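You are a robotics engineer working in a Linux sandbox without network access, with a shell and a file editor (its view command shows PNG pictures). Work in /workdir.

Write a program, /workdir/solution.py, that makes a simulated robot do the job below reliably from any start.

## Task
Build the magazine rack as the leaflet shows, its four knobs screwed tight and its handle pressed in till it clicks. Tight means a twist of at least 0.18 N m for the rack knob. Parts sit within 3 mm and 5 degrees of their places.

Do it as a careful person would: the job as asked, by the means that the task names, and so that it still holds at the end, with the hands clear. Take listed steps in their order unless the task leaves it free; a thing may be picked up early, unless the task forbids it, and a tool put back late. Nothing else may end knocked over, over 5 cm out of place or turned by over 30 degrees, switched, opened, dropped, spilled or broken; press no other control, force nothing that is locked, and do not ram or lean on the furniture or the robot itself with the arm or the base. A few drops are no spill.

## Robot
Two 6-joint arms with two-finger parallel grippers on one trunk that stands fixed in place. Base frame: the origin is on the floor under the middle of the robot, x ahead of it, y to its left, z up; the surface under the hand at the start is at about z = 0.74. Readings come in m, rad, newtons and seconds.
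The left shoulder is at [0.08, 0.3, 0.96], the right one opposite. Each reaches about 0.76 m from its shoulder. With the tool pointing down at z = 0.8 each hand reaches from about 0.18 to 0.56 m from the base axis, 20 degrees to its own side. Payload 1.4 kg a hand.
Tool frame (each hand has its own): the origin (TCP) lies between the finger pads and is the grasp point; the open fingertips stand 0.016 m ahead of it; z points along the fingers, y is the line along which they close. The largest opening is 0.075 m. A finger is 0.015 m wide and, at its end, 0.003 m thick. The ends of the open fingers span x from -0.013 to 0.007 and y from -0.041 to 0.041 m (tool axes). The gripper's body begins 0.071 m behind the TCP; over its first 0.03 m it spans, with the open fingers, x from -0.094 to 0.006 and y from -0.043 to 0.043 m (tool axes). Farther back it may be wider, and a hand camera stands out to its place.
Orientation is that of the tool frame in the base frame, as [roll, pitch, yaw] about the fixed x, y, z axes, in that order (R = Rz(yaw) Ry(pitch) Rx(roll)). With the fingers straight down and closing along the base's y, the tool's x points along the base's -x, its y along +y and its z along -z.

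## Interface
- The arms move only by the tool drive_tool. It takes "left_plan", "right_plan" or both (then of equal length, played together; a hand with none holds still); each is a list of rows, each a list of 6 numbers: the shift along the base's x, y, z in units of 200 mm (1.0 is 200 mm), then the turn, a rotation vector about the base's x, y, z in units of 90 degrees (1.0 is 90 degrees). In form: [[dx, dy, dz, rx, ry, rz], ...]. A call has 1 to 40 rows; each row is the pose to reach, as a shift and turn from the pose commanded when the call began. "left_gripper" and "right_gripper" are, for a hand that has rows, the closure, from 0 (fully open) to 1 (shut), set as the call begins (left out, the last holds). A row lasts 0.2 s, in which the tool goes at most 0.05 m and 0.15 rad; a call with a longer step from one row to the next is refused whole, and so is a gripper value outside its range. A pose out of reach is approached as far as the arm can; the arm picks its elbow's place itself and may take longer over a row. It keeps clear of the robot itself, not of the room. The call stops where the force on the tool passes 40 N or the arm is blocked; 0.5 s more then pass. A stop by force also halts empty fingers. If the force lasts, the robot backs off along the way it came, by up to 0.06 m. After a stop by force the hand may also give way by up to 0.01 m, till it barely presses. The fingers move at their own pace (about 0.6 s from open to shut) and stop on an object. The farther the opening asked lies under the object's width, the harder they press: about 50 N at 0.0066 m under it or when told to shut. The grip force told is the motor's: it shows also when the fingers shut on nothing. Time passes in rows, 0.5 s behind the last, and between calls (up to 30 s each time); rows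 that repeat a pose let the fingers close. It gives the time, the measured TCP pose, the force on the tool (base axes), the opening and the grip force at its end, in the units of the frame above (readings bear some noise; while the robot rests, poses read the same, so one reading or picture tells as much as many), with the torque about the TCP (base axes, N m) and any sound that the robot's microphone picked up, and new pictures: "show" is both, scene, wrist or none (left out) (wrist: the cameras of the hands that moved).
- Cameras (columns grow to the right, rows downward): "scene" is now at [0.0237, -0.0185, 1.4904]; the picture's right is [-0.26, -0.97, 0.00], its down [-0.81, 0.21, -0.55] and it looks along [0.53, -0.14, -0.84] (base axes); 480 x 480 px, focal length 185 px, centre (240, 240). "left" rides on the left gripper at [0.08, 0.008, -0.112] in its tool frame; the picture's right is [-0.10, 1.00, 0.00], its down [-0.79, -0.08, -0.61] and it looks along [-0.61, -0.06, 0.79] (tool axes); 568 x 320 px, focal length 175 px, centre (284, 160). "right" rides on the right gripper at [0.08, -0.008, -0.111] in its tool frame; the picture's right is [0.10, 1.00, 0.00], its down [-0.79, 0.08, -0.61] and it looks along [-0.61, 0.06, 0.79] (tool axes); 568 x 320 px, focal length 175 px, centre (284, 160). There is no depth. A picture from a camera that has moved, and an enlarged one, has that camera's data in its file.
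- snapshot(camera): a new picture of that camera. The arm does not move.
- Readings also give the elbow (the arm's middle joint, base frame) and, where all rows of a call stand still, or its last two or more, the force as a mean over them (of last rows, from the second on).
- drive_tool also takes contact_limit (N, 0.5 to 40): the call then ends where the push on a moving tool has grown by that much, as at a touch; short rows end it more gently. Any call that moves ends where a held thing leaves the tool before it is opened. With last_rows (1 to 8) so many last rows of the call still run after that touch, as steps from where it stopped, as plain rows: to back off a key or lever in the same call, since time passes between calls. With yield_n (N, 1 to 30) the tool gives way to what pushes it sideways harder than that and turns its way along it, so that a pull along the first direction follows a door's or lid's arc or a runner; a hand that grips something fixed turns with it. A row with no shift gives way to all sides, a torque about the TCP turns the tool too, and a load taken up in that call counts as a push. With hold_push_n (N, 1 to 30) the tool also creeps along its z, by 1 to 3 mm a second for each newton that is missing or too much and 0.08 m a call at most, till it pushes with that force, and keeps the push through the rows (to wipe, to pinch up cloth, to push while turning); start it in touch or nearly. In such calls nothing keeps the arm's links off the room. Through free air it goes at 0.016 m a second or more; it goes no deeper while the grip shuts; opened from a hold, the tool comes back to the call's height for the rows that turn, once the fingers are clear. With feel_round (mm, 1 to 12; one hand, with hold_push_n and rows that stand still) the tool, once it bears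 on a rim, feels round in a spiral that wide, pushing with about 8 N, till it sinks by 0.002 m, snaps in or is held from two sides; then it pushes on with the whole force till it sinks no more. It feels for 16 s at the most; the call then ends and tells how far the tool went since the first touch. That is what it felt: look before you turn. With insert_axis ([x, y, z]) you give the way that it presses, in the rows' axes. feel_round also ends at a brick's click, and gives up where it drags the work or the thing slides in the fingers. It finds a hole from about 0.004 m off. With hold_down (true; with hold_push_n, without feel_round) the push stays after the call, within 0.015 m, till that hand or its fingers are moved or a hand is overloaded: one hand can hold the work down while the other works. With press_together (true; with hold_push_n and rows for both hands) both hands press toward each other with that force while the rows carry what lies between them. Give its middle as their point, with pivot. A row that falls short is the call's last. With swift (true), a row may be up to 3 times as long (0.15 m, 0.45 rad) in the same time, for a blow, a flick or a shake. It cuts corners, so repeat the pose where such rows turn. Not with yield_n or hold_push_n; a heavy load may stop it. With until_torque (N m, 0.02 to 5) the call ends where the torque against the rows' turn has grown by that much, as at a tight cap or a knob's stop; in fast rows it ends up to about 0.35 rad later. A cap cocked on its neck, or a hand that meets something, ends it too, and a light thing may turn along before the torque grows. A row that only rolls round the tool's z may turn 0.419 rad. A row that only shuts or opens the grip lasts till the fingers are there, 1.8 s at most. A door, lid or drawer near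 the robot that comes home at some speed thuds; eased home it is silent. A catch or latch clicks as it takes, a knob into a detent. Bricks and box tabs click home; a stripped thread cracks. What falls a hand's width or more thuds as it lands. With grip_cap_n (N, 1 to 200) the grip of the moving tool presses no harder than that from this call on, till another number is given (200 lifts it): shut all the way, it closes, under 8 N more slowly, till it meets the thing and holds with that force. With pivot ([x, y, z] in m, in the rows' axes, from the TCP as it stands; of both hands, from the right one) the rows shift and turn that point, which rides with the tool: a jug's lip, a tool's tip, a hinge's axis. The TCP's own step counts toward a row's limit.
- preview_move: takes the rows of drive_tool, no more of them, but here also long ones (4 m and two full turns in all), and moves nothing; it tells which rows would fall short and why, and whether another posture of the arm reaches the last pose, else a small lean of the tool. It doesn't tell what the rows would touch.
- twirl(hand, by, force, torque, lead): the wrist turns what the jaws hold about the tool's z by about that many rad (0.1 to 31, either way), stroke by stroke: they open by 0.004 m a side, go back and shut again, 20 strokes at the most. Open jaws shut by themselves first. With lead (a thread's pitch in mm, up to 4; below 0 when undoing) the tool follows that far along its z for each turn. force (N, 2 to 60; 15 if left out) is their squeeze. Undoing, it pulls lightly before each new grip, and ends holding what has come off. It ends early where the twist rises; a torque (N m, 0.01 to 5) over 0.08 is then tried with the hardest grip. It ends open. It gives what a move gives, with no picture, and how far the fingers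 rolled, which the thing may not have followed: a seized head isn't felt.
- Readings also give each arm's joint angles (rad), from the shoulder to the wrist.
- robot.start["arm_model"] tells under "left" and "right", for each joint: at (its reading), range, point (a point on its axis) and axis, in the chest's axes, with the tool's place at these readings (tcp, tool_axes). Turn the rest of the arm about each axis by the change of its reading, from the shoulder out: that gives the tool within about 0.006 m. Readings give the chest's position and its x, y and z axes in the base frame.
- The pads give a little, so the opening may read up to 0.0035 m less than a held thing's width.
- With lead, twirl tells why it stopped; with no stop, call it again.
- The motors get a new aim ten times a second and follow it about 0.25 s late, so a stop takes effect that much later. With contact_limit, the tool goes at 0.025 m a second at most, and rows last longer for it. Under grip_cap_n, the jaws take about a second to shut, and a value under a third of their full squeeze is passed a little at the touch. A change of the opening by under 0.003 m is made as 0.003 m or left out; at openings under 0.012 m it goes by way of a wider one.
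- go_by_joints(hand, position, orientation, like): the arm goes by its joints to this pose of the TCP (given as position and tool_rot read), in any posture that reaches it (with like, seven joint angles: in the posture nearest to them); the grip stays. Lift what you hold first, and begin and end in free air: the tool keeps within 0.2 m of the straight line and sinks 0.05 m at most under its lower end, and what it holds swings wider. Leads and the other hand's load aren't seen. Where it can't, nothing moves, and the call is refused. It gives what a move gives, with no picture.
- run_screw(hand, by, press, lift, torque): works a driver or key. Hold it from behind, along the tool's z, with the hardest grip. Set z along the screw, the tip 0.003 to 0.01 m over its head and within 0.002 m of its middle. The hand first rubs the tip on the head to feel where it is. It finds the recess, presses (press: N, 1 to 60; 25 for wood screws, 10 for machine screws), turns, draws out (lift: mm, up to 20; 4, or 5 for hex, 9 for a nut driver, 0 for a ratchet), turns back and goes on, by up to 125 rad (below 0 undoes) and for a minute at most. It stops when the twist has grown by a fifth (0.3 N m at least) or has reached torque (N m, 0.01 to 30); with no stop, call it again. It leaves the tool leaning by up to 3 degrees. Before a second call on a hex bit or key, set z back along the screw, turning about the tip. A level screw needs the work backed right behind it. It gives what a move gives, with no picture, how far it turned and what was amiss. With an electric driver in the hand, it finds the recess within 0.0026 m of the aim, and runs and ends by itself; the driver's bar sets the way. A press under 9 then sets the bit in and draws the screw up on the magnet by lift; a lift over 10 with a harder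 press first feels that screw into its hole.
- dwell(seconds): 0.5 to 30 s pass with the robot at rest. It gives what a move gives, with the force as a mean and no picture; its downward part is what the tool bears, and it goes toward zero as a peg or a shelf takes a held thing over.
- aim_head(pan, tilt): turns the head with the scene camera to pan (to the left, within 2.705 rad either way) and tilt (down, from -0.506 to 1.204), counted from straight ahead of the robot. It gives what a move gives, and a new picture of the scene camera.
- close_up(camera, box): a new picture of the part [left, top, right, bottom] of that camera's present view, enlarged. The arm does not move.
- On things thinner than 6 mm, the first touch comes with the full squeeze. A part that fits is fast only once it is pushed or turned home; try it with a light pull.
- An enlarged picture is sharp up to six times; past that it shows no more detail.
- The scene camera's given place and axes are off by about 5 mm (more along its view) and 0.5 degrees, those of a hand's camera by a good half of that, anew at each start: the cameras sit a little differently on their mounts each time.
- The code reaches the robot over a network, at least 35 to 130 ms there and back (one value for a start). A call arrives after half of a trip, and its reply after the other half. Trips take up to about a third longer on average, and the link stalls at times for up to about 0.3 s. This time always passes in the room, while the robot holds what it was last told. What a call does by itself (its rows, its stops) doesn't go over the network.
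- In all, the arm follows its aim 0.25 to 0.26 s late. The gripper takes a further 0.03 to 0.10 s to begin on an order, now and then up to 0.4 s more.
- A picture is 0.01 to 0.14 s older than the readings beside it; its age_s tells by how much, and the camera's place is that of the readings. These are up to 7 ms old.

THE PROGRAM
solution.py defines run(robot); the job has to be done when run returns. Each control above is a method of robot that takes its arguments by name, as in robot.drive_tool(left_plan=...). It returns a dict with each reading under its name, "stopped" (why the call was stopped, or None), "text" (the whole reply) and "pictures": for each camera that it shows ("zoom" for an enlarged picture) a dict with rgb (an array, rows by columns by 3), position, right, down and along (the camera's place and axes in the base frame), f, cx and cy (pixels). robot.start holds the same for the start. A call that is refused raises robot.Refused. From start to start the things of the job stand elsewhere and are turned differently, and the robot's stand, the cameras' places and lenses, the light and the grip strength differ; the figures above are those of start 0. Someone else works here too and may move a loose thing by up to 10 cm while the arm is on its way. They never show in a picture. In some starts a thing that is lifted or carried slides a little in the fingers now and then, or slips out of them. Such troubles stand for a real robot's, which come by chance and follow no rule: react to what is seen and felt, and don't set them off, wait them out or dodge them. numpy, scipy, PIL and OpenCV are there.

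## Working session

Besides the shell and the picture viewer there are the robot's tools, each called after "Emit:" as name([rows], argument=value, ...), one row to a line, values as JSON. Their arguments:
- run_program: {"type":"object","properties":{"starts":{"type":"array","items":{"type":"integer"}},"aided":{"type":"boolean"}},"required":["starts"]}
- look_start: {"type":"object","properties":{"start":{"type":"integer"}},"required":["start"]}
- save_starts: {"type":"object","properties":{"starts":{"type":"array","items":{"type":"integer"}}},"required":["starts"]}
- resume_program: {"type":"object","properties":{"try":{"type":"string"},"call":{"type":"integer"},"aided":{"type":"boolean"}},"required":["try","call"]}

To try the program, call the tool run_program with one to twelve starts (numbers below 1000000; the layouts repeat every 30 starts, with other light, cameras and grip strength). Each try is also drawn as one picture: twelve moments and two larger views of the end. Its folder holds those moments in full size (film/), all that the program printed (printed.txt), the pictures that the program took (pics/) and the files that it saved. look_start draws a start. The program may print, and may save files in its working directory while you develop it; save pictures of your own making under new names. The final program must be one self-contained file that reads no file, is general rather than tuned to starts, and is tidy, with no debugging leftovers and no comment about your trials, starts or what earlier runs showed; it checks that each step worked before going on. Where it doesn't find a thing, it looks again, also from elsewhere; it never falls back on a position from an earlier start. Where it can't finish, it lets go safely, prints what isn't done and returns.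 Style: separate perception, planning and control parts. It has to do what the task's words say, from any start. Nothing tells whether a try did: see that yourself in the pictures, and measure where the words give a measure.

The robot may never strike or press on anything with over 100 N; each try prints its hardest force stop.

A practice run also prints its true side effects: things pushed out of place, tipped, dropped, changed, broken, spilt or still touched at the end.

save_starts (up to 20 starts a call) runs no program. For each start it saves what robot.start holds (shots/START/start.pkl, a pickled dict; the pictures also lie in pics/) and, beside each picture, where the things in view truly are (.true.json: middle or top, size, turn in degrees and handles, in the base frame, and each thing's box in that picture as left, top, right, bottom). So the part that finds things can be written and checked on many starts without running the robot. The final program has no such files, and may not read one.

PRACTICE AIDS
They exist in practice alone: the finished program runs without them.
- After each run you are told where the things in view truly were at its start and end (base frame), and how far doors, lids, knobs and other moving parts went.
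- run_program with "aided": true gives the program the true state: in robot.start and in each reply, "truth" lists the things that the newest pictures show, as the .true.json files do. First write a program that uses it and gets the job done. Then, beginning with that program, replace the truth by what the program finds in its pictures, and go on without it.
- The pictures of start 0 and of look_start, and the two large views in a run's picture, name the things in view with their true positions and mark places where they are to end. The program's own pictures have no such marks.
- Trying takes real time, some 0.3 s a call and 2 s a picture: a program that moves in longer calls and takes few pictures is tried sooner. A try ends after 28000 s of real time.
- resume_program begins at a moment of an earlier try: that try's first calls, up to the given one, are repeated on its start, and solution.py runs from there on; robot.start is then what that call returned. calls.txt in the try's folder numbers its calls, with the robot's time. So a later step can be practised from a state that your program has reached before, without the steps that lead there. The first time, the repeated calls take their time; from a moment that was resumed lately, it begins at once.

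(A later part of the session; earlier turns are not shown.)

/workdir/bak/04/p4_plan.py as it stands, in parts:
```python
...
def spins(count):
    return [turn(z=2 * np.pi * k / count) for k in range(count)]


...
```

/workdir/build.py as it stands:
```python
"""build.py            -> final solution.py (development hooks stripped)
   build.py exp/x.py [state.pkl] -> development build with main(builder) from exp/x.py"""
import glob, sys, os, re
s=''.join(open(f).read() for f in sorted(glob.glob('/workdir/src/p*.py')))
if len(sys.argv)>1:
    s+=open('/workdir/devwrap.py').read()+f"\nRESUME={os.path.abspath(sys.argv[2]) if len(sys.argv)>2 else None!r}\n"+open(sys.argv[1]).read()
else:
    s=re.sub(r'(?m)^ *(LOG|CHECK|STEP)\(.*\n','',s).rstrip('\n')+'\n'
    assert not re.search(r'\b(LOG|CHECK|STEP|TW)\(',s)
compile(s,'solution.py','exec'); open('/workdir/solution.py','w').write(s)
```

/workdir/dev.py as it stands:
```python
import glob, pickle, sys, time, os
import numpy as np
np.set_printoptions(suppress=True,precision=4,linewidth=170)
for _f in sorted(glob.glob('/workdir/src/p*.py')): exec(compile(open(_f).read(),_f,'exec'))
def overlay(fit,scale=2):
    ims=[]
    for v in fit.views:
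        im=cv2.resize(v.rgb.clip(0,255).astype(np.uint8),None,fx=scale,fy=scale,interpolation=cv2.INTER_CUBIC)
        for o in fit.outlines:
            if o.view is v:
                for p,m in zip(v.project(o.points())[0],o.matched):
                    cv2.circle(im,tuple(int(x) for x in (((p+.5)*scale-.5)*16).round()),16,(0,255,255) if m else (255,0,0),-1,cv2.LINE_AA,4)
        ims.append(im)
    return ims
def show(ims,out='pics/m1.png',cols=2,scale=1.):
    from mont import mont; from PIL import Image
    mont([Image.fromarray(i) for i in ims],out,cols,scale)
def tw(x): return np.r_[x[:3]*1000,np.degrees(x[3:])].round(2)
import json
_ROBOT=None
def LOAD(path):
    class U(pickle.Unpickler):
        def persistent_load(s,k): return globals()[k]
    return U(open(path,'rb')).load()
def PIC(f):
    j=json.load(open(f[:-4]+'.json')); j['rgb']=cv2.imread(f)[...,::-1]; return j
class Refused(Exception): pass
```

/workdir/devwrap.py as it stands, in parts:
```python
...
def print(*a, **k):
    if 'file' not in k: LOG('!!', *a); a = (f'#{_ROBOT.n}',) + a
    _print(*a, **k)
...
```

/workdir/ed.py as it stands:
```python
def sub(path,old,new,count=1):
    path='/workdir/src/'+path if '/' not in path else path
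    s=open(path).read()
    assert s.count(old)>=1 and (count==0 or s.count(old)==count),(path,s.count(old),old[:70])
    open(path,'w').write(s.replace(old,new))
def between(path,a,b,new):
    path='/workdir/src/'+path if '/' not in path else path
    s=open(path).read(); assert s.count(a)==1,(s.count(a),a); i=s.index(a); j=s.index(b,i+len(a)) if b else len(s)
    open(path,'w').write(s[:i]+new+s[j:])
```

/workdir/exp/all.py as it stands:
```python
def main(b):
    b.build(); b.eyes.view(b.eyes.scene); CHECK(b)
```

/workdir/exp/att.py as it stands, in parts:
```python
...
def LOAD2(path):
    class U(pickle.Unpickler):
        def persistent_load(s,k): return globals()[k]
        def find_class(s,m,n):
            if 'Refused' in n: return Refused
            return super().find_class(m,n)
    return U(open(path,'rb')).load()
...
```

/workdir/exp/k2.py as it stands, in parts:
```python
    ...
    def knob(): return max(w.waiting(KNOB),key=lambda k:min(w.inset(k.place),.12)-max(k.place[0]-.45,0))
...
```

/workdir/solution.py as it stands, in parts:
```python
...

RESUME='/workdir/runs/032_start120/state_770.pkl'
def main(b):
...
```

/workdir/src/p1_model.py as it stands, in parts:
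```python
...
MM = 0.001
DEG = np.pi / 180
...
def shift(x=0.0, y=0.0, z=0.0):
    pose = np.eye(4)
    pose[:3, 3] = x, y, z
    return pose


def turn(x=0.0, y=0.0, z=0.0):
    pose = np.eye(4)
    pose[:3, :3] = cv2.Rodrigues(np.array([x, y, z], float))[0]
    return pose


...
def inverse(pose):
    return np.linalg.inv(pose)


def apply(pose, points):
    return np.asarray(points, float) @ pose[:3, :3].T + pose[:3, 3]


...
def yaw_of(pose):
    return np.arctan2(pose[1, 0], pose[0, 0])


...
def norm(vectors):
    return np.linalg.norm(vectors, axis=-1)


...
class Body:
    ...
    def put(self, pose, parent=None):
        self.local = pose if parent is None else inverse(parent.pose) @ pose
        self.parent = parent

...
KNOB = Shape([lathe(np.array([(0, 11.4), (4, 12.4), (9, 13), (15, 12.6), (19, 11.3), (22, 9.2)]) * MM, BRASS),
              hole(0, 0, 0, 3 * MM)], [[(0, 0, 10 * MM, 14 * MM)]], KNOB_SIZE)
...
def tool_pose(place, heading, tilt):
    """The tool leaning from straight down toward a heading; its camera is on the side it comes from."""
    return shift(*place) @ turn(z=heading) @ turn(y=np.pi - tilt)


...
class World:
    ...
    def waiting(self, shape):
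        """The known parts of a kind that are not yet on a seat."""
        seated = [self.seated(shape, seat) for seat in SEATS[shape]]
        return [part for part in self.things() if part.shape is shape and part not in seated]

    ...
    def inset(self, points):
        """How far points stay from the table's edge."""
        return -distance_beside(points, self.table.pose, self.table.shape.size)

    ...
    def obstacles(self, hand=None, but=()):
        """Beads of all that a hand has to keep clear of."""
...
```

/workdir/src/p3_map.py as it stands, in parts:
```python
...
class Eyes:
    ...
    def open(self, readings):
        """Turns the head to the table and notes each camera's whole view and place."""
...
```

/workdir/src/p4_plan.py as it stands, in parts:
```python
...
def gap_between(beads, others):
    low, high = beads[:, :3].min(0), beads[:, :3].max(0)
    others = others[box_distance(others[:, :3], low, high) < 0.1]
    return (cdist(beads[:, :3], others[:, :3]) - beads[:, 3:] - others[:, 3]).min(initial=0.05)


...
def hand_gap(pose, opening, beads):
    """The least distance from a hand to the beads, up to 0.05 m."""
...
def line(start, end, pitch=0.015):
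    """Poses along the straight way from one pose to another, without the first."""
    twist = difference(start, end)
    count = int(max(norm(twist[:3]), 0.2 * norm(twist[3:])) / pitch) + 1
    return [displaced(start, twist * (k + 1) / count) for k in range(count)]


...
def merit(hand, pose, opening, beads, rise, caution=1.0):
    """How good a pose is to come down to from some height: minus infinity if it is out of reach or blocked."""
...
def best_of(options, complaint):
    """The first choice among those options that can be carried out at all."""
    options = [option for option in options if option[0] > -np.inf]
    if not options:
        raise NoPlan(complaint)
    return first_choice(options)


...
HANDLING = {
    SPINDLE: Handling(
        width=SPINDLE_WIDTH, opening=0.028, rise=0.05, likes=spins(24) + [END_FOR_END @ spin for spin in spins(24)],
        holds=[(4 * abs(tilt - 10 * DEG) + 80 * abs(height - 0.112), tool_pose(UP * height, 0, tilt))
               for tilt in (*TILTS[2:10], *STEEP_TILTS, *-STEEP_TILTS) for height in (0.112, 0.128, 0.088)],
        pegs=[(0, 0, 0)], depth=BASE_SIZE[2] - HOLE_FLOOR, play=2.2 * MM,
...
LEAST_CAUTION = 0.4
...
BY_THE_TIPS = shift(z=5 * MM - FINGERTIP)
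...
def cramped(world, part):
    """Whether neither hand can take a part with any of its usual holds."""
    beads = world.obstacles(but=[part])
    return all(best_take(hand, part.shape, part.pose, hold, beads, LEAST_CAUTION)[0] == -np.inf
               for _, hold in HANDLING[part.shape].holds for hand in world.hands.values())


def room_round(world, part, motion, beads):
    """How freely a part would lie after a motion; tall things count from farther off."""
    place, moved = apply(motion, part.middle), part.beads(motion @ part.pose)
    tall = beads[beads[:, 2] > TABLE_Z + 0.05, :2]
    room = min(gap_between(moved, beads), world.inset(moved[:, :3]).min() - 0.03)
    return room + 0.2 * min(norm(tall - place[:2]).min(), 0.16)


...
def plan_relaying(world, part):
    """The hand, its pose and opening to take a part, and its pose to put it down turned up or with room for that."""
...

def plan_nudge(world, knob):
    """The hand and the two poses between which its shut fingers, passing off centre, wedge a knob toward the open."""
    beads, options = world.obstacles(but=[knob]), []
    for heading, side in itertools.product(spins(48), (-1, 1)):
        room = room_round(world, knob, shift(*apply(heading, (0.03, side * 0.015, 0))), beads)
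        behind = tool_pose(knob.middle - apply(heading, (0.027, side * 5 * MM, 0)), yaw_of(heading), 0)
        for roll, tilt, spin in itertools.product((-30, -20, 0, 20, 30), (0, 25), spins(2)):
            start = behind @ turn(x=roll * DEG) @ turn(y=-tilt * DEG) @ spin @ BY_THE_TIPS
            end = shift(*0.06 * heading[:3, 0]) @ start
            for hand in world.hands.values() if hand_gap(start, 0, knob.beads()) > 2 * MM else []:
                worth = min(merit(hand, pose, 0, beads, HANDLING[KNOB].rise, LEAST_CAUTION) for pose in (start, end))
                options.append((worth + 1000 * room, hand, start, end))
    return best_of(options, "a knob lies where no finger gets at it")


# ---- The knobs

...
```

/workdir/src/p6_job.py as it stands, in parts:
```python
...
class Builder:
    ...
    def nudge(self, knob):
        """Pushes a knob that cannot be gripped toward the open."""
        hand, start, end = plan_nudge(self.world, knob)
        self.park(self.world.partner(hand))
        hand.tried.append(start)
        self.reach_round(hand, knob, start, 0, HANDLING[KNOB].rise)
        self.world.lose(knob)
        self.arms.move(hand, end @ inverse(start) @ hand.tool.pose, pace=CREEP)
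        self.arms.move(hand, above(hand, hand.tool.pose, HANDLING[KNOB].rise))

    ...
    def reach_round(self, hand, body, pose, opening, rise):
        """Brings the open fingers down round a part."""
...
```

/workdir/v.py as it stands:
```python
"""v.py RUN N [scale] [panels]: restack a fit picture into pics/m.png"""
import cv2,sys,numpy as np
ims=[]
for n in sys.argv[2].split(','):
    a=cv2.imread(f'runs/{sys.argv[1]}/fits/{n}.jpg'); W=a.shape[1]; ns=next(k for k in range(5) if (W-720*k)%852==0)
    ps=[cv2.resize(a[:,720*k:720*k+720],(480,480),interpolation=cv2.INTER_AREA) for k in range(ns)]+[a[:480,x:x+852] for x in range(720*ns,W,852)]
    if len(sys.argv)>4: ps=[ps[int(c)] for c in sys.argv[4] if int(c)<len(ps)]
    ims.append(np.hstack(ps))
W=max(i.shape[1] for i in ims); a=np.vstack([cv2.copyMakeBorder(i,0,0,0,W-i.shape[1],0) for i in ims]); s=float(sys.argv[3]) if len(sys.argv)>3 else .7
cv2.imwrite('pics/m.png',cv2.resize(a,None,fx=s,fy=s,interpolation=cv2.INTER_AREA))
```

```bash
cd /workdir && echo new; grep 'truth knob at\|Trouble\|^#.* 15r' runs/034_start120/log.txt | cut -c1-130; echo old; sed -n '955,$p' runs/032_start120/log.txt | grep 'truth knob at\|Trouble\|^#.* 15r' | cut -c1-130 | head -50
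```

```text
new
#780 1019s   R 15r [-0.5 59.2  0.  -0.3 -0.1 -0.1] p[ 425.9 -148.   761.7] F[-3.3 -3.   4.6] T[0.05, -0.1, 0.0] w0.0 g36  
   truth knob at [ 431. -123.  751.] err [-3.4  6.5 -0.2] yaw -85.3/2.0 tilt 0.0/0
#808 1085s   R 15r [-0.7 59.3 -0.5 -0.1 -0.2 -0. ] p[424.5 -99.6 762.7] F[-5.3 -4.7  4.6] T[0.02, -0.04, 0.0] w0.0 g36  
   truth knob at [431. -75. 751.] err [-3.7  7.1 -0.5] yaw -93.9/-6.0 tilt 0.0/0
#834 1150s   R 15r [-1.  59.  -0.5 -0.2 -0.1 -0.1] p[422.9 -49.2 760.4] F[-5.9 -4.9  5.1] T[-0.01, -0.02, 0.03] w0.0 g36  
   truth knob at [431. -25. 751.] err [-3.4  6.7 -0.1] yaw -91.5/-15.0 tilt 0.0/0
#860 1220s   L 15r [ -0.9 -59.9  -0.5  -0.1  -0.    0.2] p[425.1 -54.2 761.6] F[-7.5  6.7  4.8] T[-0.03, -0.09, -0.03] w0.0 g39  
   truth knob at [431. -74. 751.] err [-3.2  7.1 -0.4] yaw -89.9/-4.0 tilt 0.0/0
#885 1280s   R 15r [-0.7 59.  -0.5 -0.3 -0.3 -0.1] p[424.9 -47.4 759.7] F[-5.3 -4.1  3.3] T[-0.03, -0.04, 0.04] w0.0 g36  
   truth knob at [431. -23. 751.] err [-3.2  7.4 -0.5] yaw -94.6/-19.0 tilt 0.0/0
   truth knob at [431. -74. 751.] err [-3.4  7.2 -0.5] yaw -96.1/-11.0 tilt 0.0/0
!! Trouble while trying to screw a knob tight: no knob can be brought to its place.
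#938 1418s   R 15r [-0.9 59.6 -0.3 -0.2 -0.1 -0.1] p[425.1 -49.2 760.8] F[-5.9 -3.9  3.6] T[0.07, -0.06, 0.02] w0.0 g36  
   truth knob at [431. -25. 751.] err [-3.   7.2 -0.2] yaw -91.0/-23.0 tilt 0.0/0
   truth knob at [431. -74. 751.] err [-3.5  6.9 -0.6] yaw -95.5/-9.0 tilt 0.0/0
#989 1550s   R 15r [-0.5 59.4 -0.3 -0.2 -0.1  0. ] p[423.1 -47.2 760.9] F[-6.9 -4.9  4. ] T[-0.04, -0.07, 0.02] w0.0 g36  
   truth knob at [431. -24. 751.] err [-3.   7.7 -0.3] yaw -97.6/-28.0 tilt 0.0/0
   truth knob at [431. -75. 751.] err [-3.9  7.2 -0.3] yaw -82.3/-13.0 tilt 0.0/0
#1040 1684s   R 15r [-0.5 59.4 -0.4 -0.2 -0.2 -0.1] p[423.6 -49.4 760.6] F[-4.7 -5.   4.7] T[0.01, -0.02, 0.02] w0.0 g36  
   truth knob at [432. -26. 751.] err [-3.   7.3  0.4] yaw -87.8/-29.0 tilt 0.0/0
   truth knob at [431. -76. 751.] err [-4.1  6.8 -0.7] yaw -82.5/-14.0 tilt 0.0/0
!! Trouble while trying to screw a knob tight: no knob can be brought to its place.
#1091 1818s   R 15r [-0.4 59.3 -0.4 -0.3 -0.2  0. ] p[438.  -47.1 756.3] F[-8.6 -2.3  3.6] T[-0.05, -0.09, 0.05] w0.0 g36  
   truth knob at [431. -25. 751.] err [-3.4  7.3 -0.6] yaw -99.6/4.0 tilt 0.0/0
   truth knob at [431. -76. 751.] err [-4.3  7.2  0.3] yaw -82.3/15.0 tilt 0.0/0
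#1138 1940s   R 15r [-0.2 59.3 -1.4 -0.2 -0.1 -0.1] p[437.9 -46.6 756.2] F[-6.  -1.5  1.2] T[-0.04, -0.01, 0.05] w0.0 g36  
   truth knob at [431. -24. 751.] err [-3.5  7.  -0.3] yaw -89.9/34.0 tilt 0.0/0
   truth knob at [431. -73. 751.] err [-3.8  6.5 -0.5] yaw -89.2/46.0 tilt 0.0/0
#1188 2075s   R 15r [-0.8 59.3 -1.  -0.2 -0.1 -0.1] p[424.1 -48.9 760.1] F[-6.2 -3.8  4.5] T[0.0, 0.01, 0.01] w0.0 g36  
   truth knob at [431. -25. 751.] err [-2.4  7.3 -0.3] yaw -91.0/34.0 tilt 0.0/0
   truth knob at [431. -76. 751.] err [-3.9  7.2 -0.7] yaw -86.0/46.0 tilt 0.0/0
!! Trouble while trying to screw a knob tight: no knob can be brought to its place.
   truth knob at [ 398. -191.  914.] err [-4.5  7.1 -0.5] yaw 90.1/150.0 tilt 0.0/0
   truth knob at [397.  79. 914.] err [-3.9  7.1 -0.5] yaw -89.9/42.0 tilt 0.0/0
   truth knob at [ 282. -192.  914.] err [-4.5  7.9 -0.5] yaw -89.9/-108.0 tilt 0.0/0
   truth knob at [431. -76. 751.] err [-3.9  7.2 -0.7] yaw -86.0/46.0 tilt 0.0/0
old
#780 1016s   R 15r [10.4 58.1 -0.2 -0.3 -0.2  0. ] p[ 436.8 -147.   758.3] F[-6.  -1.6  1.2] T[-0.08, 0.04, 0.07] w0.0 g36  
   truth knob at [ 434. -122.  751.] err [-4.2  6.8 -0.1] yaw -96.4/20.0 tilt 0.0/0
#808 1074s   R 15r [ 9.9 58.5 -0.2 -0.2 -0.3 -0.1] p[439.2 -94.6 759.2] F[ 0.5 -2.   1.5] T[-0.11, 0.04, 0.09] w0.0 g36  
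   truth knob at [439. -69. 751.] err [-3.7  6.6 -0.4] yaw -92.8/15.0 tilt 0.0/0
#831 1130s   R 15r [10.4 58.7 -0.7 -0.1 -0.1 -0.1] p[447.8 -42.5 757.9] F[-5.5 -2.3  2.2] T[0.0, -0.12, 0.03] w0.0 g36  
   truth knob at [432. -28. 751.] err [-3.   6.9 -0.1] yaw -88.0/30.0 tilt 0.0/0
#857 1188s   R 15r [-0.6 59.2  0.1 -0.  -0.2  0. ] p[435.1  -2.8 759.3] F[-6.5 -4.5  1.5] T[-0.07, -0.03, 0.03] w0.0 g36  
   truth knob at [430.  21. 751.] err [-2.5  6.7 -0.5] yaw -90.8/29.0 tilt 0.0/0
   truth knob at [431. -31. 751.] err [-3.1  6.7 -0.5] yaw -90.5/30.0 tilt 0.0/0
#909 1300s   R 15r [-0.5 59.4  0.1 -0.2 -0.2 -0.1] p[432.8  -4.9 760.4] F[-4.  -4.1  1.8] T[0.01, -0.03, -0.03] w0.0 g36  
   truth knob at [430.  19. 751.] err [-2.4  8.  -0.2] yaw -87.2/23.0 tilt 0.0/0
!! Trouble while trying to screw a knob tight: no knob can be brought to its place.
   truth knob at [430. -30. 751.] err [-3.3  7.  -1.1] yaw -89.4/15.0 tilt 0.0/0
#961 1413s   R 15r [-10.9  58.4  -0.1  -0.2  -0.2  -0. ] p[425.5  -0.8 759.5] F[-5.2 -3.7  1.9] T[-0.04, 0.0, 0.04] w0.0 g35  
   truth knob at [434.  18. 751.] err [-3.4  6.7  0.1] yaw -91.6/0.0 tilt 0.0/0
#984 1467s   L 15r [ -0.6 -59.9   0.1   0.1  -0.2   0.2] p[435.4 -11.3 758.5] F[-6.9  4.1  0.7] T[0.03, -0.06, -0.03] w0.0 g38  
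   truth knob at [431. -32. 751.] err [-3.3  6.9 -0.3] yaw -90.0/-1.0 tilt 0.0/0
#1009 1524s   R 15r [-10.3  58.5  -0.4  -0.1  -0.1  -0.1] p[426.2  -2.  758.3] F[-5.2 -2.6  2.7] T[-0.04, -0.03, -0.02] w0.0 g35  
   truth knob at [433.  17. 751.] err [-2.7  7.3  0.1] yaw -92.0/-28.0 tilt 0.0/0
   truth knob at [431. -33. 751.] err [-2.9  7.4  0.3] yaw -90.5/-31.0 tilt 0.0/0
#1056 1634s   R 15r [-11.2  58.4  -1.2  -0.3  -0.2  -0.1] p[425.7  -1.8 758. ] F[-3.  -2.7  1. ] T[-0.02, -0.01, 0.01] w0.0 g36  
   truth knob at [434.  17. 751.] err [-3.4  7.5 -0.1] yaw -91.1/-59.0 tilt 0.0/0
!! Trouble while trying to screw a knob tight: no knob can be brought to its place.
   truth knob at [430. -33. 751.] err [-2.9  7.  -0.3] yaw -95.9/-74.0 tilt 0.0/0
!! Trouble while trying to screw a knob tight: the left hand was stopped: stopped in row 5 (left hand): the force on the tool pass
   truth knob at [431. -36. 751.] err [-3.   7.1 -0.1] yaw -88.4/-83.0 tilt 0.0/0
#1135 1800s   R 15r [ 9.8 58.6 -0.5 -0.  -0.2 -0.1] p[438.6  -9.7 759.4] F[-3.8 -3.1  1.1] T[-0.03, -0.06, 0.06] w0.0 g36  
   truth knob at [430.  13. 751.] err [-2.7  7.2 -0.5] yaw -92.8/-68.0 tilt 0.0/0
   truth knob at [430. -36. 751.] err [-2.5  7.6 -0.5] yaw -99.0/-75.0 tilt 0.0/0
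   truth knob at [433. -86. 751.] err [-3.9  7.1 -0.8] yaw -89.3/-64.0 tilt 0.0/0
#1208 1975s   R 15r [-0.5 59.4 -0.6 -0.2 -0.3 -0.1] p[433.2 -54.3 756.1] F[-6.6 -1.8  1.6] T[-0.05, 0.01, 0.03] w0.0 g36  
   truth knob at [435. -32. 751.] err [-3.3  7.7 -0.2] yaw -91.6/-81.0 tilt 0.0/0
   truth knob at [442. -85. 751.] err [-3.6  6.6 -1. ] yaw -97.2/-77.0 tilt 0.0/0
#1258 2090s   R 15r [-0.2 59.7 -0.7 -0.2 -0.2 -0.1] p[442.4 -54.5 755.1] F[-6.1 -1.8  2.9] T[-0.06, -0.06, 0.06] w0.0 g36  
   truth knob at [449. -34. 751.] err [-3.   7.1 -0.5] yaw -85.9/-95.0 tilt 0.0/0
   truth knob at [281.  79. 921.] err [-2.9  7.4  0. ] yaw 105.0/-54.0 tilt 0.3/0
   truth knob at [281.  79. 914.] err [-3.4  6.9 -0.1] yaw 105.1/-54.0 tilt 0.2/0
```

```bash
cd /workdir && ./py v.py 034_start120 778,806 0.8
```

```text
(no output)
```

View /workdir/pics/m.png

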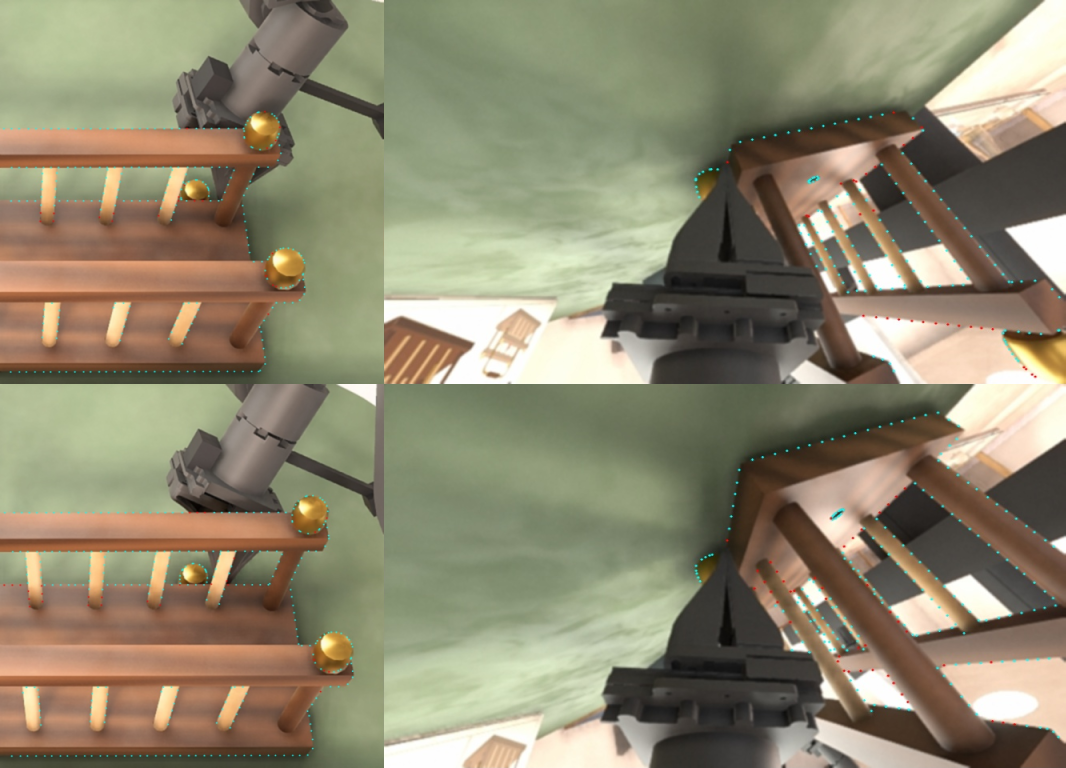

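```bash
cd /workdir && ls -t exp | head -8; grep -l plan_nudge exp/*; cat $(grep -l plan_nudge exp/* | head -1); cat ed.py; cat exp/att.py | head -40
```

```text
sl.py
att4.py
att3.py
fl.py
inj.py
fl2.py
att.py
att2.py
def sub(path,old,new,count=1):
    path='/workdir/src/'+path if '/' not in path else path
    s=open(path).read()
    assert s.count(old)>=1 and (count==0 or s.count(old)==count),(path,s.count(old),old[:70])
    open(path,'w').write(s.replace(old,new))
def between(path,a,b,new):
    path='/workdir/src/'+path if '/' not in path else path
    s=open(path).read(); assert s.count(a)==1,(s.count(a),a); i=s.index(a); j=s.index(b,i+len(a)) if b else len(s)
    open(path,'w').write(s[:i]+new+s[j:])
exec(open('dev.py').read())
import re
LOG=CHECK=STEP=lambda *a,**k:None
class R: Refused=Refused
def LOAD2(path):
    class U(pickle.Unpickler):
        def persistent_load(s,k): return globals()[k]
        def find_class(s,m,n):
            if 'Refused' in n: return Refused
            return super().find_class(m,n)
    return U(open(path,'rb')).load()
def cases():
    for f in sorted(glob.glob('runs/0[23]*/log.txt')):
        d=f[:-8]; M=None
        L=open(f).read().split('\n')
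        for i,l in enumerate(L):
            m=re.match(r'\s*fits/(\d+) .*site\[',l)
            if m: M=int(m[1]); first=i
            m=re.match(r'== checkpoint find a knob call (\d+)',l)
            if m:
                tr=[x for x in L[first:i] if 'truth knob' in x][-1]
                pos=np.array(re.search(r'at \[([^\]]*)\]',tr)[1].split(),float)/1000
                yield d,M,int(m[1]),pos,float(tr.split('/')[-1])
def setup(d,M,N,pos):
    b=LOAD2(f'{d}/state_{N}.pkl'); w=b.world; e=b.eyes
    calls=[int(l.split()[0]) for l in open(d+'/calls.txt') if re.search('close_up|snapshot|aim_head',l)]
    files=sorted((f for f in glob.glob(d+'/pics/*.png') if '/000_' not in f),key=lambda f:int(f.split('/')[-1].split('_')[0]))
    P=dict(zip(calls,files))
    views=[]
    for n,cam in zip((M-2,M-1,M),(e.scene,w.hands['left'].camera,w.hands['right'].camera)):
        f=P[n]
        views.append(View(PIC(f),cam,e.frames[cam.name].balance))
    for v,(s,h) in zip(views[1:],w.hands.items()):
        h.set(e.calibrations[s].true_pose(v.reading@inverse(e.mounts[s])),h.opening)
    k=min(w.knobs,key=lambda k:norm(k.middle-pos))
    return b,views,k
if 'NOMAIN' not in globals():
    for d,M,N,pos,tilt in cases():
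        try: b,views,k=setup(d,M,N,pos)
        except Exception as ex: print(d,M,repr(ex)[:80]); continue
```

```bash
cd /workdir && cat > /tmp/e.py <<'EOF'
exec(open('/workdir/ed.py').read())
between('p4_plan.py','def plan_nudge(world, knob):','# ---- The knobs','''FORK = 8 * MM


def plan_nudge(world, knob):
    """The hand and the two poses between which its fingers, parted as a fork, push a knob into the open."""
    beads, rise, options = world.obstacles(but=[knob]), HANDLING[KNOB].rise, []
    least = min(gap_between(knob.beads(), beads), 0) - 3 * MM
    for heading, length in itertools.product(spins(36), (0.05, 0.1, 0.15, 0.22)):
        yaw = yaw_of(world.base.pose @ heading)
        along = turn(z=yaw)[:3, 0]
        push = shift(*length * along)
        if any(gap_between(knob.beads(pose), beads) < least for pose in line(knob.pose, push @ knob.pose)):
            continue
        gain = 1000 * room_round(world, knob, push, beads) - 100 * length
        for roll, tilt, spin in itertools.product((-30, -20, 0, 20, 30), (0, 25), spins(2)):
            attitude = turn(x=roll * DEG) @ turn(y=-tilt * DEG) @ spin
            start = tool_pose(knob.middle - 0.027 * along, yaw, 0) @ attitude @ BY_THE_TIPS
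            for hand in world.hands.values() if hand_gap(start, FORK, knob.beads()) > 2 * MM else []:
                if merit(hand, start, FORK, beads, rise, LEAST_CAUTION) > -np.inf:
                    way = [start] + line(start, push @ start, 0.04)
                    worth = min(merit(hand, pose, FORK, beads, rise, LEAST_CAUTION) for pose in way)
                    options.append((worth + gain, hand, start, way[-1]))
    return best_of(options, "a knob lies where no finger gets at it")


''')
sub('p6_job.py','self.reach_round(hand, knob, start, 0, HANDLING[KNOB].rise)','self.reach_round(hand, knob, start, FORK, HANDLING[KNOB].rise)')
sub('p6_job.py','cannot be gripped toward the open','cannot be gripped into the open')
EOF
./py /tmp/e.py; cat dev.py | head -20
cat > exp/nu.py <<'EOF'
NOMAIN=1
exec(open('exp/att.py').read())
import time
b=LOAD2('runs/032_start120/state_770.pkl'); w=b.world
k=w.waiting(KNOB)[0]; B=w.base.pose
print('now',apply(inverse(B),k.place)*1000)
for p in [None,(0,-.091),(.07,-.091),(-.05,-.095),(0,-.1),(.14,-.091),(0,.091),(.1,.091),(.168,0),(-.168,.02)]:
    if p: k.put(B@shift(*p))
    t=time.time()
    try:
        h,s,e=plan_nudge(w,k); d=apply(inverse(B),e[:3,3])-apply(inverse(B),s[:3,3])
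        r=(h.side,(d*1000).round(),s[:3,2].round(2))
        c=cramped(w,k); old=k.pose; k.put(shift(*(e[:3,3]-s[:3,3])*(1-.012/norm(d)))@k.pose); r+=(c,cramped(w,k)); k.put(old)
    except NoPlan as ex: r=(ex,cramped(w,k))
    print(p,r,round(time.time()-t,1))
EOF
./py build.py; ./py exp/nu.py
```

```text
import glob, pickle, sys, time, os
import numpy as np
np.set_printoptions(suppress=True,precision=4,linewidth=170)
for _f in sorted(glob.glob('/workdir/src/p*.py')): exec(compile(open(_f).read(),_f,'exec'))
def overlay(fit,scale=2):
    ims=[]
    for v in fit.views:
        im=cv2.resize(v.rgb.clip(0,255).astype(np.uint8),None,fx=scale,fy=scale,interpolation=cv2.INTER_CUBIC)
        for o in fit.outlines:
            if o.view is v:
                for p,m in zip(v.project(o.points())[0],o.matched):
                    cv2.circle(im,tuple(int(x) for x in (((p+.5)*scale-.5)*16).round()),16,(0,255,255) if m else (255,0,0),-1,cv2.LINE_AA,4)
        ims.append(im)
    return ims
def show(ims,out='pics/m1.png',cols=2,scale=1.):
    from mont import mont; from PIL import Image
    mont([Image.fromarray(i) for i in ims],out,cols,scale)
def tw(x): return np.r_[x[:3]*1000,np.degrees(x[3:])].round(2)
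import json
_ROBOT=None
now [-114.7281  -91.9983   -0.2978]
None ('right', array([-150.,    0.,    0.]), array([-0.34, -0.  , -0.94]), True, False) 5.2
(0, -0.091) ('right', array([50.,  0.,  0.]), array([-0.31,  0.42, -0.85]), True, True) 5.7
(0.07, -0.091) ('left', array([-50.,   0.,   0.]), array([-0.31, -0.42, -0.85]), True, True) 6.1
(-0.05, -0.095) ('right', array([50.,  0.,  0.]), array([-0.31,  0.42, -0.85]), True, True) 5.4
(0, -0.1) ('right', array([49., -9.,  0.]), array([-0.37,  0.49, -0.78]), True, True) 6.5
(0.14, -0.091) (NoPlan('a knob lies where no finger gets at it'), True) 3.0
(0, 0.091) (NoPlan('a knob lies where no finger gets at it'), True) 6.2
(0.1, 0.091) (NoPlan('a knob lies where no finger gets at it'), True) 5.1
(0.168, 0) ('left', array([-0., 50.,  0.]), array([ 0.  , -0.5 , -0.87]), False, False) 3.7
(-0.168, 0.02) ('right', array([-0., 50.,  0.]), array([-0.  ,  0.5 , -0.87]), False, False) 5.1
```

```bash
cd /workdir && cat > /tmp/e.py <<'EOF'
exec(open('/workdir/ed.py').read())
sub('p4_plan.py','gain = 1000 * room_round(world, knob, push, beads) - 100 * length',
 'away = norm(apply(push, knob.place) - world.base.place)\n        gain = 1000 * (room_round(world, knob, push, beads) + min(away, 0.24)) - 100 * length')
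EOF
./py /tmp/e.py
cat > exp/nu.py <<'EOF'
NOMAIN=1
exec(open('exp/att.py').read())
import time
b=LOAD2(sys.argv[1]); w=b.world
k=w.waiting(KNOB)[0]; B=w.base.pose
print('base',w.base.place)
for p in [(-.115,-.092),(0,-.091),(.07,-.091),(-.05,-.095),(0,-.1),(.14,-.091),(0,.091),(.1,.091),(-.06,.091)]:
    k.put(B@shift(*p)); out=[]
    for i in range(5):
        if not cramped(w,k): out.append('free'); break
        try: plan_relaying(w,k); out.append('relay'); break
        except NoPlan: pass
        try:
            h,s,e=plan_nudge(w,k); d=e[:3,3]-s[:3,3]
            k.put(shift(*d*(1-.012/norm(d)))@k.pose); out.append((h.side[0],tuple((apply(inverse(B),k.place)[:2]*1000).round().astype(int).tolist())))
        except NoPlan as ex: out.append('NOPLAN'); break
    print(p,round(float(w.inset(k.place))*1000),out,flush=True)
EOF
ls runs/033_start158/*.pkl runs/033_start163/*.pkl | tr '\n' ' ' | sed 's/runs.033_start//g'; grep 'checkpoint screw' runs/033_start158/log.txt runs/033_start163/log.txt; time ./py exp/nu.py runs/032_start120/state_770.pkl
```

```text
158/state_126.pkl 158/state_160.pkl 158/state_200.pkl 158/state_235.pkl 158/state_279.pkl 158/state_29.pkl 158/state_316.pkl 158/state_352.pkl 158/state_386.pkl 158/state_4.pkl 158/state_417.pkl 158/state_460.pkl 158/state_507.pkl 158/state_597.pkl 158/state_616.pkl 158/state_704.pkl 158/state_800.pkl 158/state_885.pkl 158/state_942.pkl 158/state_950.pkl 163/state_129.pkl 163/state_178.pkl 163/state_212.pkl 163/state_244.pkl 163/state_277.pkl 163/state_29.pkl 163/state_308.pkl 163/state_347.pkl 163/state_387.pkl 163/state_4.pkl 163/state_418.pkl 163/state_456.pkl 163/state_495.pkl 163/state_528.pkl 163/state_58.pkl 163/state_623.pkl 163/state_714.pkl 163/state_812.pkl 163/state_898.pkl 163/state_954.pkl 163/state_962.pkl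 runs/033_start158/log.txt:== checkpoint screw a knob tight call 597 t=706
runs/033_start158/log.txt:== checkpoint screw a knob tight call 704 t=881
runs/033_start158/log.txt:== checkpoint screw a knob tight call 800 t=1043
runs/033_start158/log.txt:== checkpoint screw a knob tight call 885 t=1178
runs/033_start163/log.txt:== checkpoint screw a knob tight call 623 t=825
runs/033_start163/log.txt:== checkpoint screw a knob tight call 714 t=984
runs/033_start163/log.txt:== checkpoint screw a knob tight call 812 t=1138
runs/033_start163/log.txt:== checkpoint screw a knob tight call 898 t=1287
base [ 0.3353 -0.049   0.74  ]
(-0.115, -0.092) 194 [('r', (-253, -92)), 'free']
(0, -0.091) 191 [('r', (88, -91)), ('l', (50, -91)), ('r', (88, -91)), ('l', (50, -91)), ('r', (88, -91))]
(0.07, -0.091) 191 [('l', (32, -91)), ('r', (70, -91)), ('l', (32, -91)), ('r', (70, -91)), ('l', (32, -91))]
(-0.05, -0.095) 215 [('r', (88, -95)), ('l', (51, -102)), ('l', (15, -115)), 'free']
(0, -0.1) 193 [('r', (88, -100)), ('r', (125, -93)), 'NOPLAN']
(0.14, -0.091) 190 ['NOPLAN']
(0, 0.091) 9 ['NOPLAN']
(0.1, 0.091) 9 ['NOPLAN']
(-0.06, 0.091) 10 ['NOPLAN']
real	3m13.960s
user	3m13.785s
sys	0m0.080s
```

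```bash
cd /workdir && ./py build.py exp/all.py runs/032_start120/state_770.pkl && grep -n 'FORK' solution.py | head
```

```text
1736:FORK = 8 * MM
1754:            for hand in world.hands.values() if hand_gap(start, FORK, knob.beads()) > 2 * MM else []:
1755:                if merit(hand, start, FORK, beads, rise, LEAST_CAUTION) > -np.inf:
1757:                    worth = min(merit(hand, pose, FORK, beads, rise, LEAST_CAUTION) for pose in way)
2159:        self.reach_round(hand, knob, start, FORK, HANDLING[KNOB].rise)
```

Emit:
resume_program(try="032_start120", call=770, aided=true)

```text
start 120: the program ran to its end; ended at 1306 s after 201 calls; force stops 0; side effects: none; picture: runs/035_start120/film.png
truly, at the start (base frame, m): magazine rack base middle [0.455, -0.1, 0.823], turned -90.0 degrees; spindle middle [0.506, 0.286, 0.817], turned -128.0 degrees; spindle middle [0.476, 0.248, 0.817], turned -128.0 degrees; spindle middle [0.447, 0.211, 0.817], turned -128.0 degrees; spindle middle [0.417, 0.173, 0.817], turned -128.0 degrees; spindle middle [0.553, 0.249, 0.817], turned -128.0 degrees; spindle middle [0.523, 0.211, 0.817], turned -128.0 degrees; spindle middle [0.494, 0.173, 0.817], turned -128.0 degrees; spindle middle [0.464, 0.136, 0.817], turned -128.0 degrees; rack rail middle [0.422, -0.305, 0.75], turned 1.0 degrees; rack rail middle [0.471, -0.379, 0.75], turned 0.0 degrees; rack knob middle [0.304, 0.178, 0.751], turned 12.0 degrees; rack knob middle [0.298, 0.074, 0.751], turned 49.0 degrees; rack knob middle [0.309, -0.1, 0.751], turned 73.0 degrees; rack knob middle [0.619, -0.15, 0.751], turned -166.0 degrees; rack handle middle [0.509, -0.458, 0.861], turned -8.0 degrees
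truly, at the end (base frame, m): magazine rack base middle [0.34, -0.056, 0.823], turned -90.0 degrees; spindle middle [0.282, -0.137, 0.818], turned 135.0 degrees; spindle middle [0.282, -0.083, 0.818], turned -165.0 degrees; spindle middle [0.398, 0.025, 0.818], turned -120.0 degrees; spindle middle [0.398, -0.083, 0.818], turned -105.0 degrees; spindle middle [0.282, 0.025, 0.818], turned 165.0 degrees; spindle middle [0.282, -0.029, 0.818], turned -60.0 degrees; spindle middle [0.398, -0.029, 0.818], turned -60.0 degrees; spindle middle [0.398, -0.137, 0.818], turned -165.0 degrees; rack rail middle [0.398, -0.056, 0.887], turned 90.0 degrees; rack rail middle [0.283, -0.056, 0.887], turned 90.0 degrees; rack knob middle [0.282, -0.191, 0.914], turned -108.0 degrees; rack knob middle [0.398, 0.079, 0.914], turned 42.0 degrees; rack knob middle [0.282, 0.079, 0.908], turned 106.0 degrees; rack knob middle [0.398, -0.191, 0.914], turned 150.0 degrees; rack handle middle [0.34, -0.056, 0.864], turned 90.0 degrees
```

```bash
cd /workdir && mkdir -p bak/12 && cp src/* bak/12/ && ./py build.py && wc solution.py && awk 'length>120' solution.py | wc -l; grep -nE 'open\(["'"'"']|pickle|truth|LOG|CHECK|STEP\(|import ' solution.py; ./py -m pyflakes solution.py 2>&1 | head; grep -n '#' solution.py | grep -v '====\|# ----' | cut -c1-150; cp solution.py bak/12/final_solution.py
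```

```text
  2476  14689 122862 solution.py
0
12:import itertools
13:import re
14:from collections import Counter
15:from contextlib import suppress
16:from dataclasses import dataclass
18:import cv2
19:import numpy as np
20:from scipy.sparse.csgraph import dijkstra
21:from scipy.spatial import ConvexHull
22:from scipy.spatial.distance import cdist
23:from scipy.spatial.transform import Rotation
python3.13: No module named pyflakes
26:# MODELS
322:# Where the parts go, in the base's frame. With its x to the robot's left, the far row comes first.
332:# Cuts through a finger: z, the x of its far edge and its thickness; the near edge is straight.
335:# The housing, the wrist, the camera and the camera's bracket, by opposite corners.
407:    # The upper arm, the forearm and the wrist link as rods: start, end and radius.
422:        self.source = None  # where the load was taken from
423:        self.tried = []  # the poses at which it has failed to take a part since it last took one
446:# The front edge of the plate that the arms stand on, and the head's pole.
516:# PERCEPTION
519:# Colours as log(R/G), log(B/G) and log(G), less those of the table top, scaled by their usual spread.
522:    (0.00, 0.00, 0.0),  # GREEN
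523:    (0.42, -0.02, -0.4),  # WALNUT
524:    (0.31, -0.12, 0.3),  # BEECH
525:    (0.31, -0.55, -0.1),  # BRASS
526:    (0.04, 0.22, -0.15),  # BLUE
527:    (0.15, 0.17, -0.6),  # BLACK
528:    (0.53, -0.12, -1.7),  # HOLE
529:    (0.15, 0.17, 0.5),  # WHITE
530:    (0.15, 0.17, 0.0),  # UNKNOWN
934:    LEVEL = 0.012  # of its middle over the table
938:    height: float = LEVEL  # of its middle in the thing's frame
939:    attitudes: tuple = (np.eye(4),)  # the ways in which the thing may lie, the usual one first
940:    shine: float = 0  # how much its shading counts, beside its outline, in telling them apart
1264:# PLANNING
1527:    width: float  # between the pads
1528:    opening: float  # of the fingers as they come and go
1529:    rise: float  # frees it from its holder or seat
1530:    likes: list  # the motions that leave it the same
1531:    holds: list  # tool poses in its frame, each after its cost
1532:    pegs: list  # its points that have to meet their holes or studs
1533:    depth: float  # how high over its seat they meet them
1534:    play: float  # how far aside they may be and still go in
1535:    pushes: tuple  # the heights over its seat that it is pushed toward, one after the other
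1536:    home: float  # under this height over its seat it has gone in
1543:STEEP_TILTS = np.array([55, 62, 70, 80, 90]) * DEG  # for parts that have fallen over
1572:FIRST_STROKE = 8  # of a knob's like turns
1843:# CONTROL
1846:FAST, CALM, SLOW, CREEP = 0.036, 0.024, 0.012, 0.004  # metres a row
1854:    LOST, DRIFT = 6.0, 0.3  # variances of an aim, in those of a reading
1985:# JOB
1988:# Where to aim, in units of a part's play, as one try after another fails to go in.
1994:    # Twists as read. The least has the 0.18 N m asked for, the wrist's friction and the reading's scatter in it.
2459:        arms.drive({hand: [raised(pose, 0.01)]}, SLOW)  # this may stop as the grip leaves the fingertips
```

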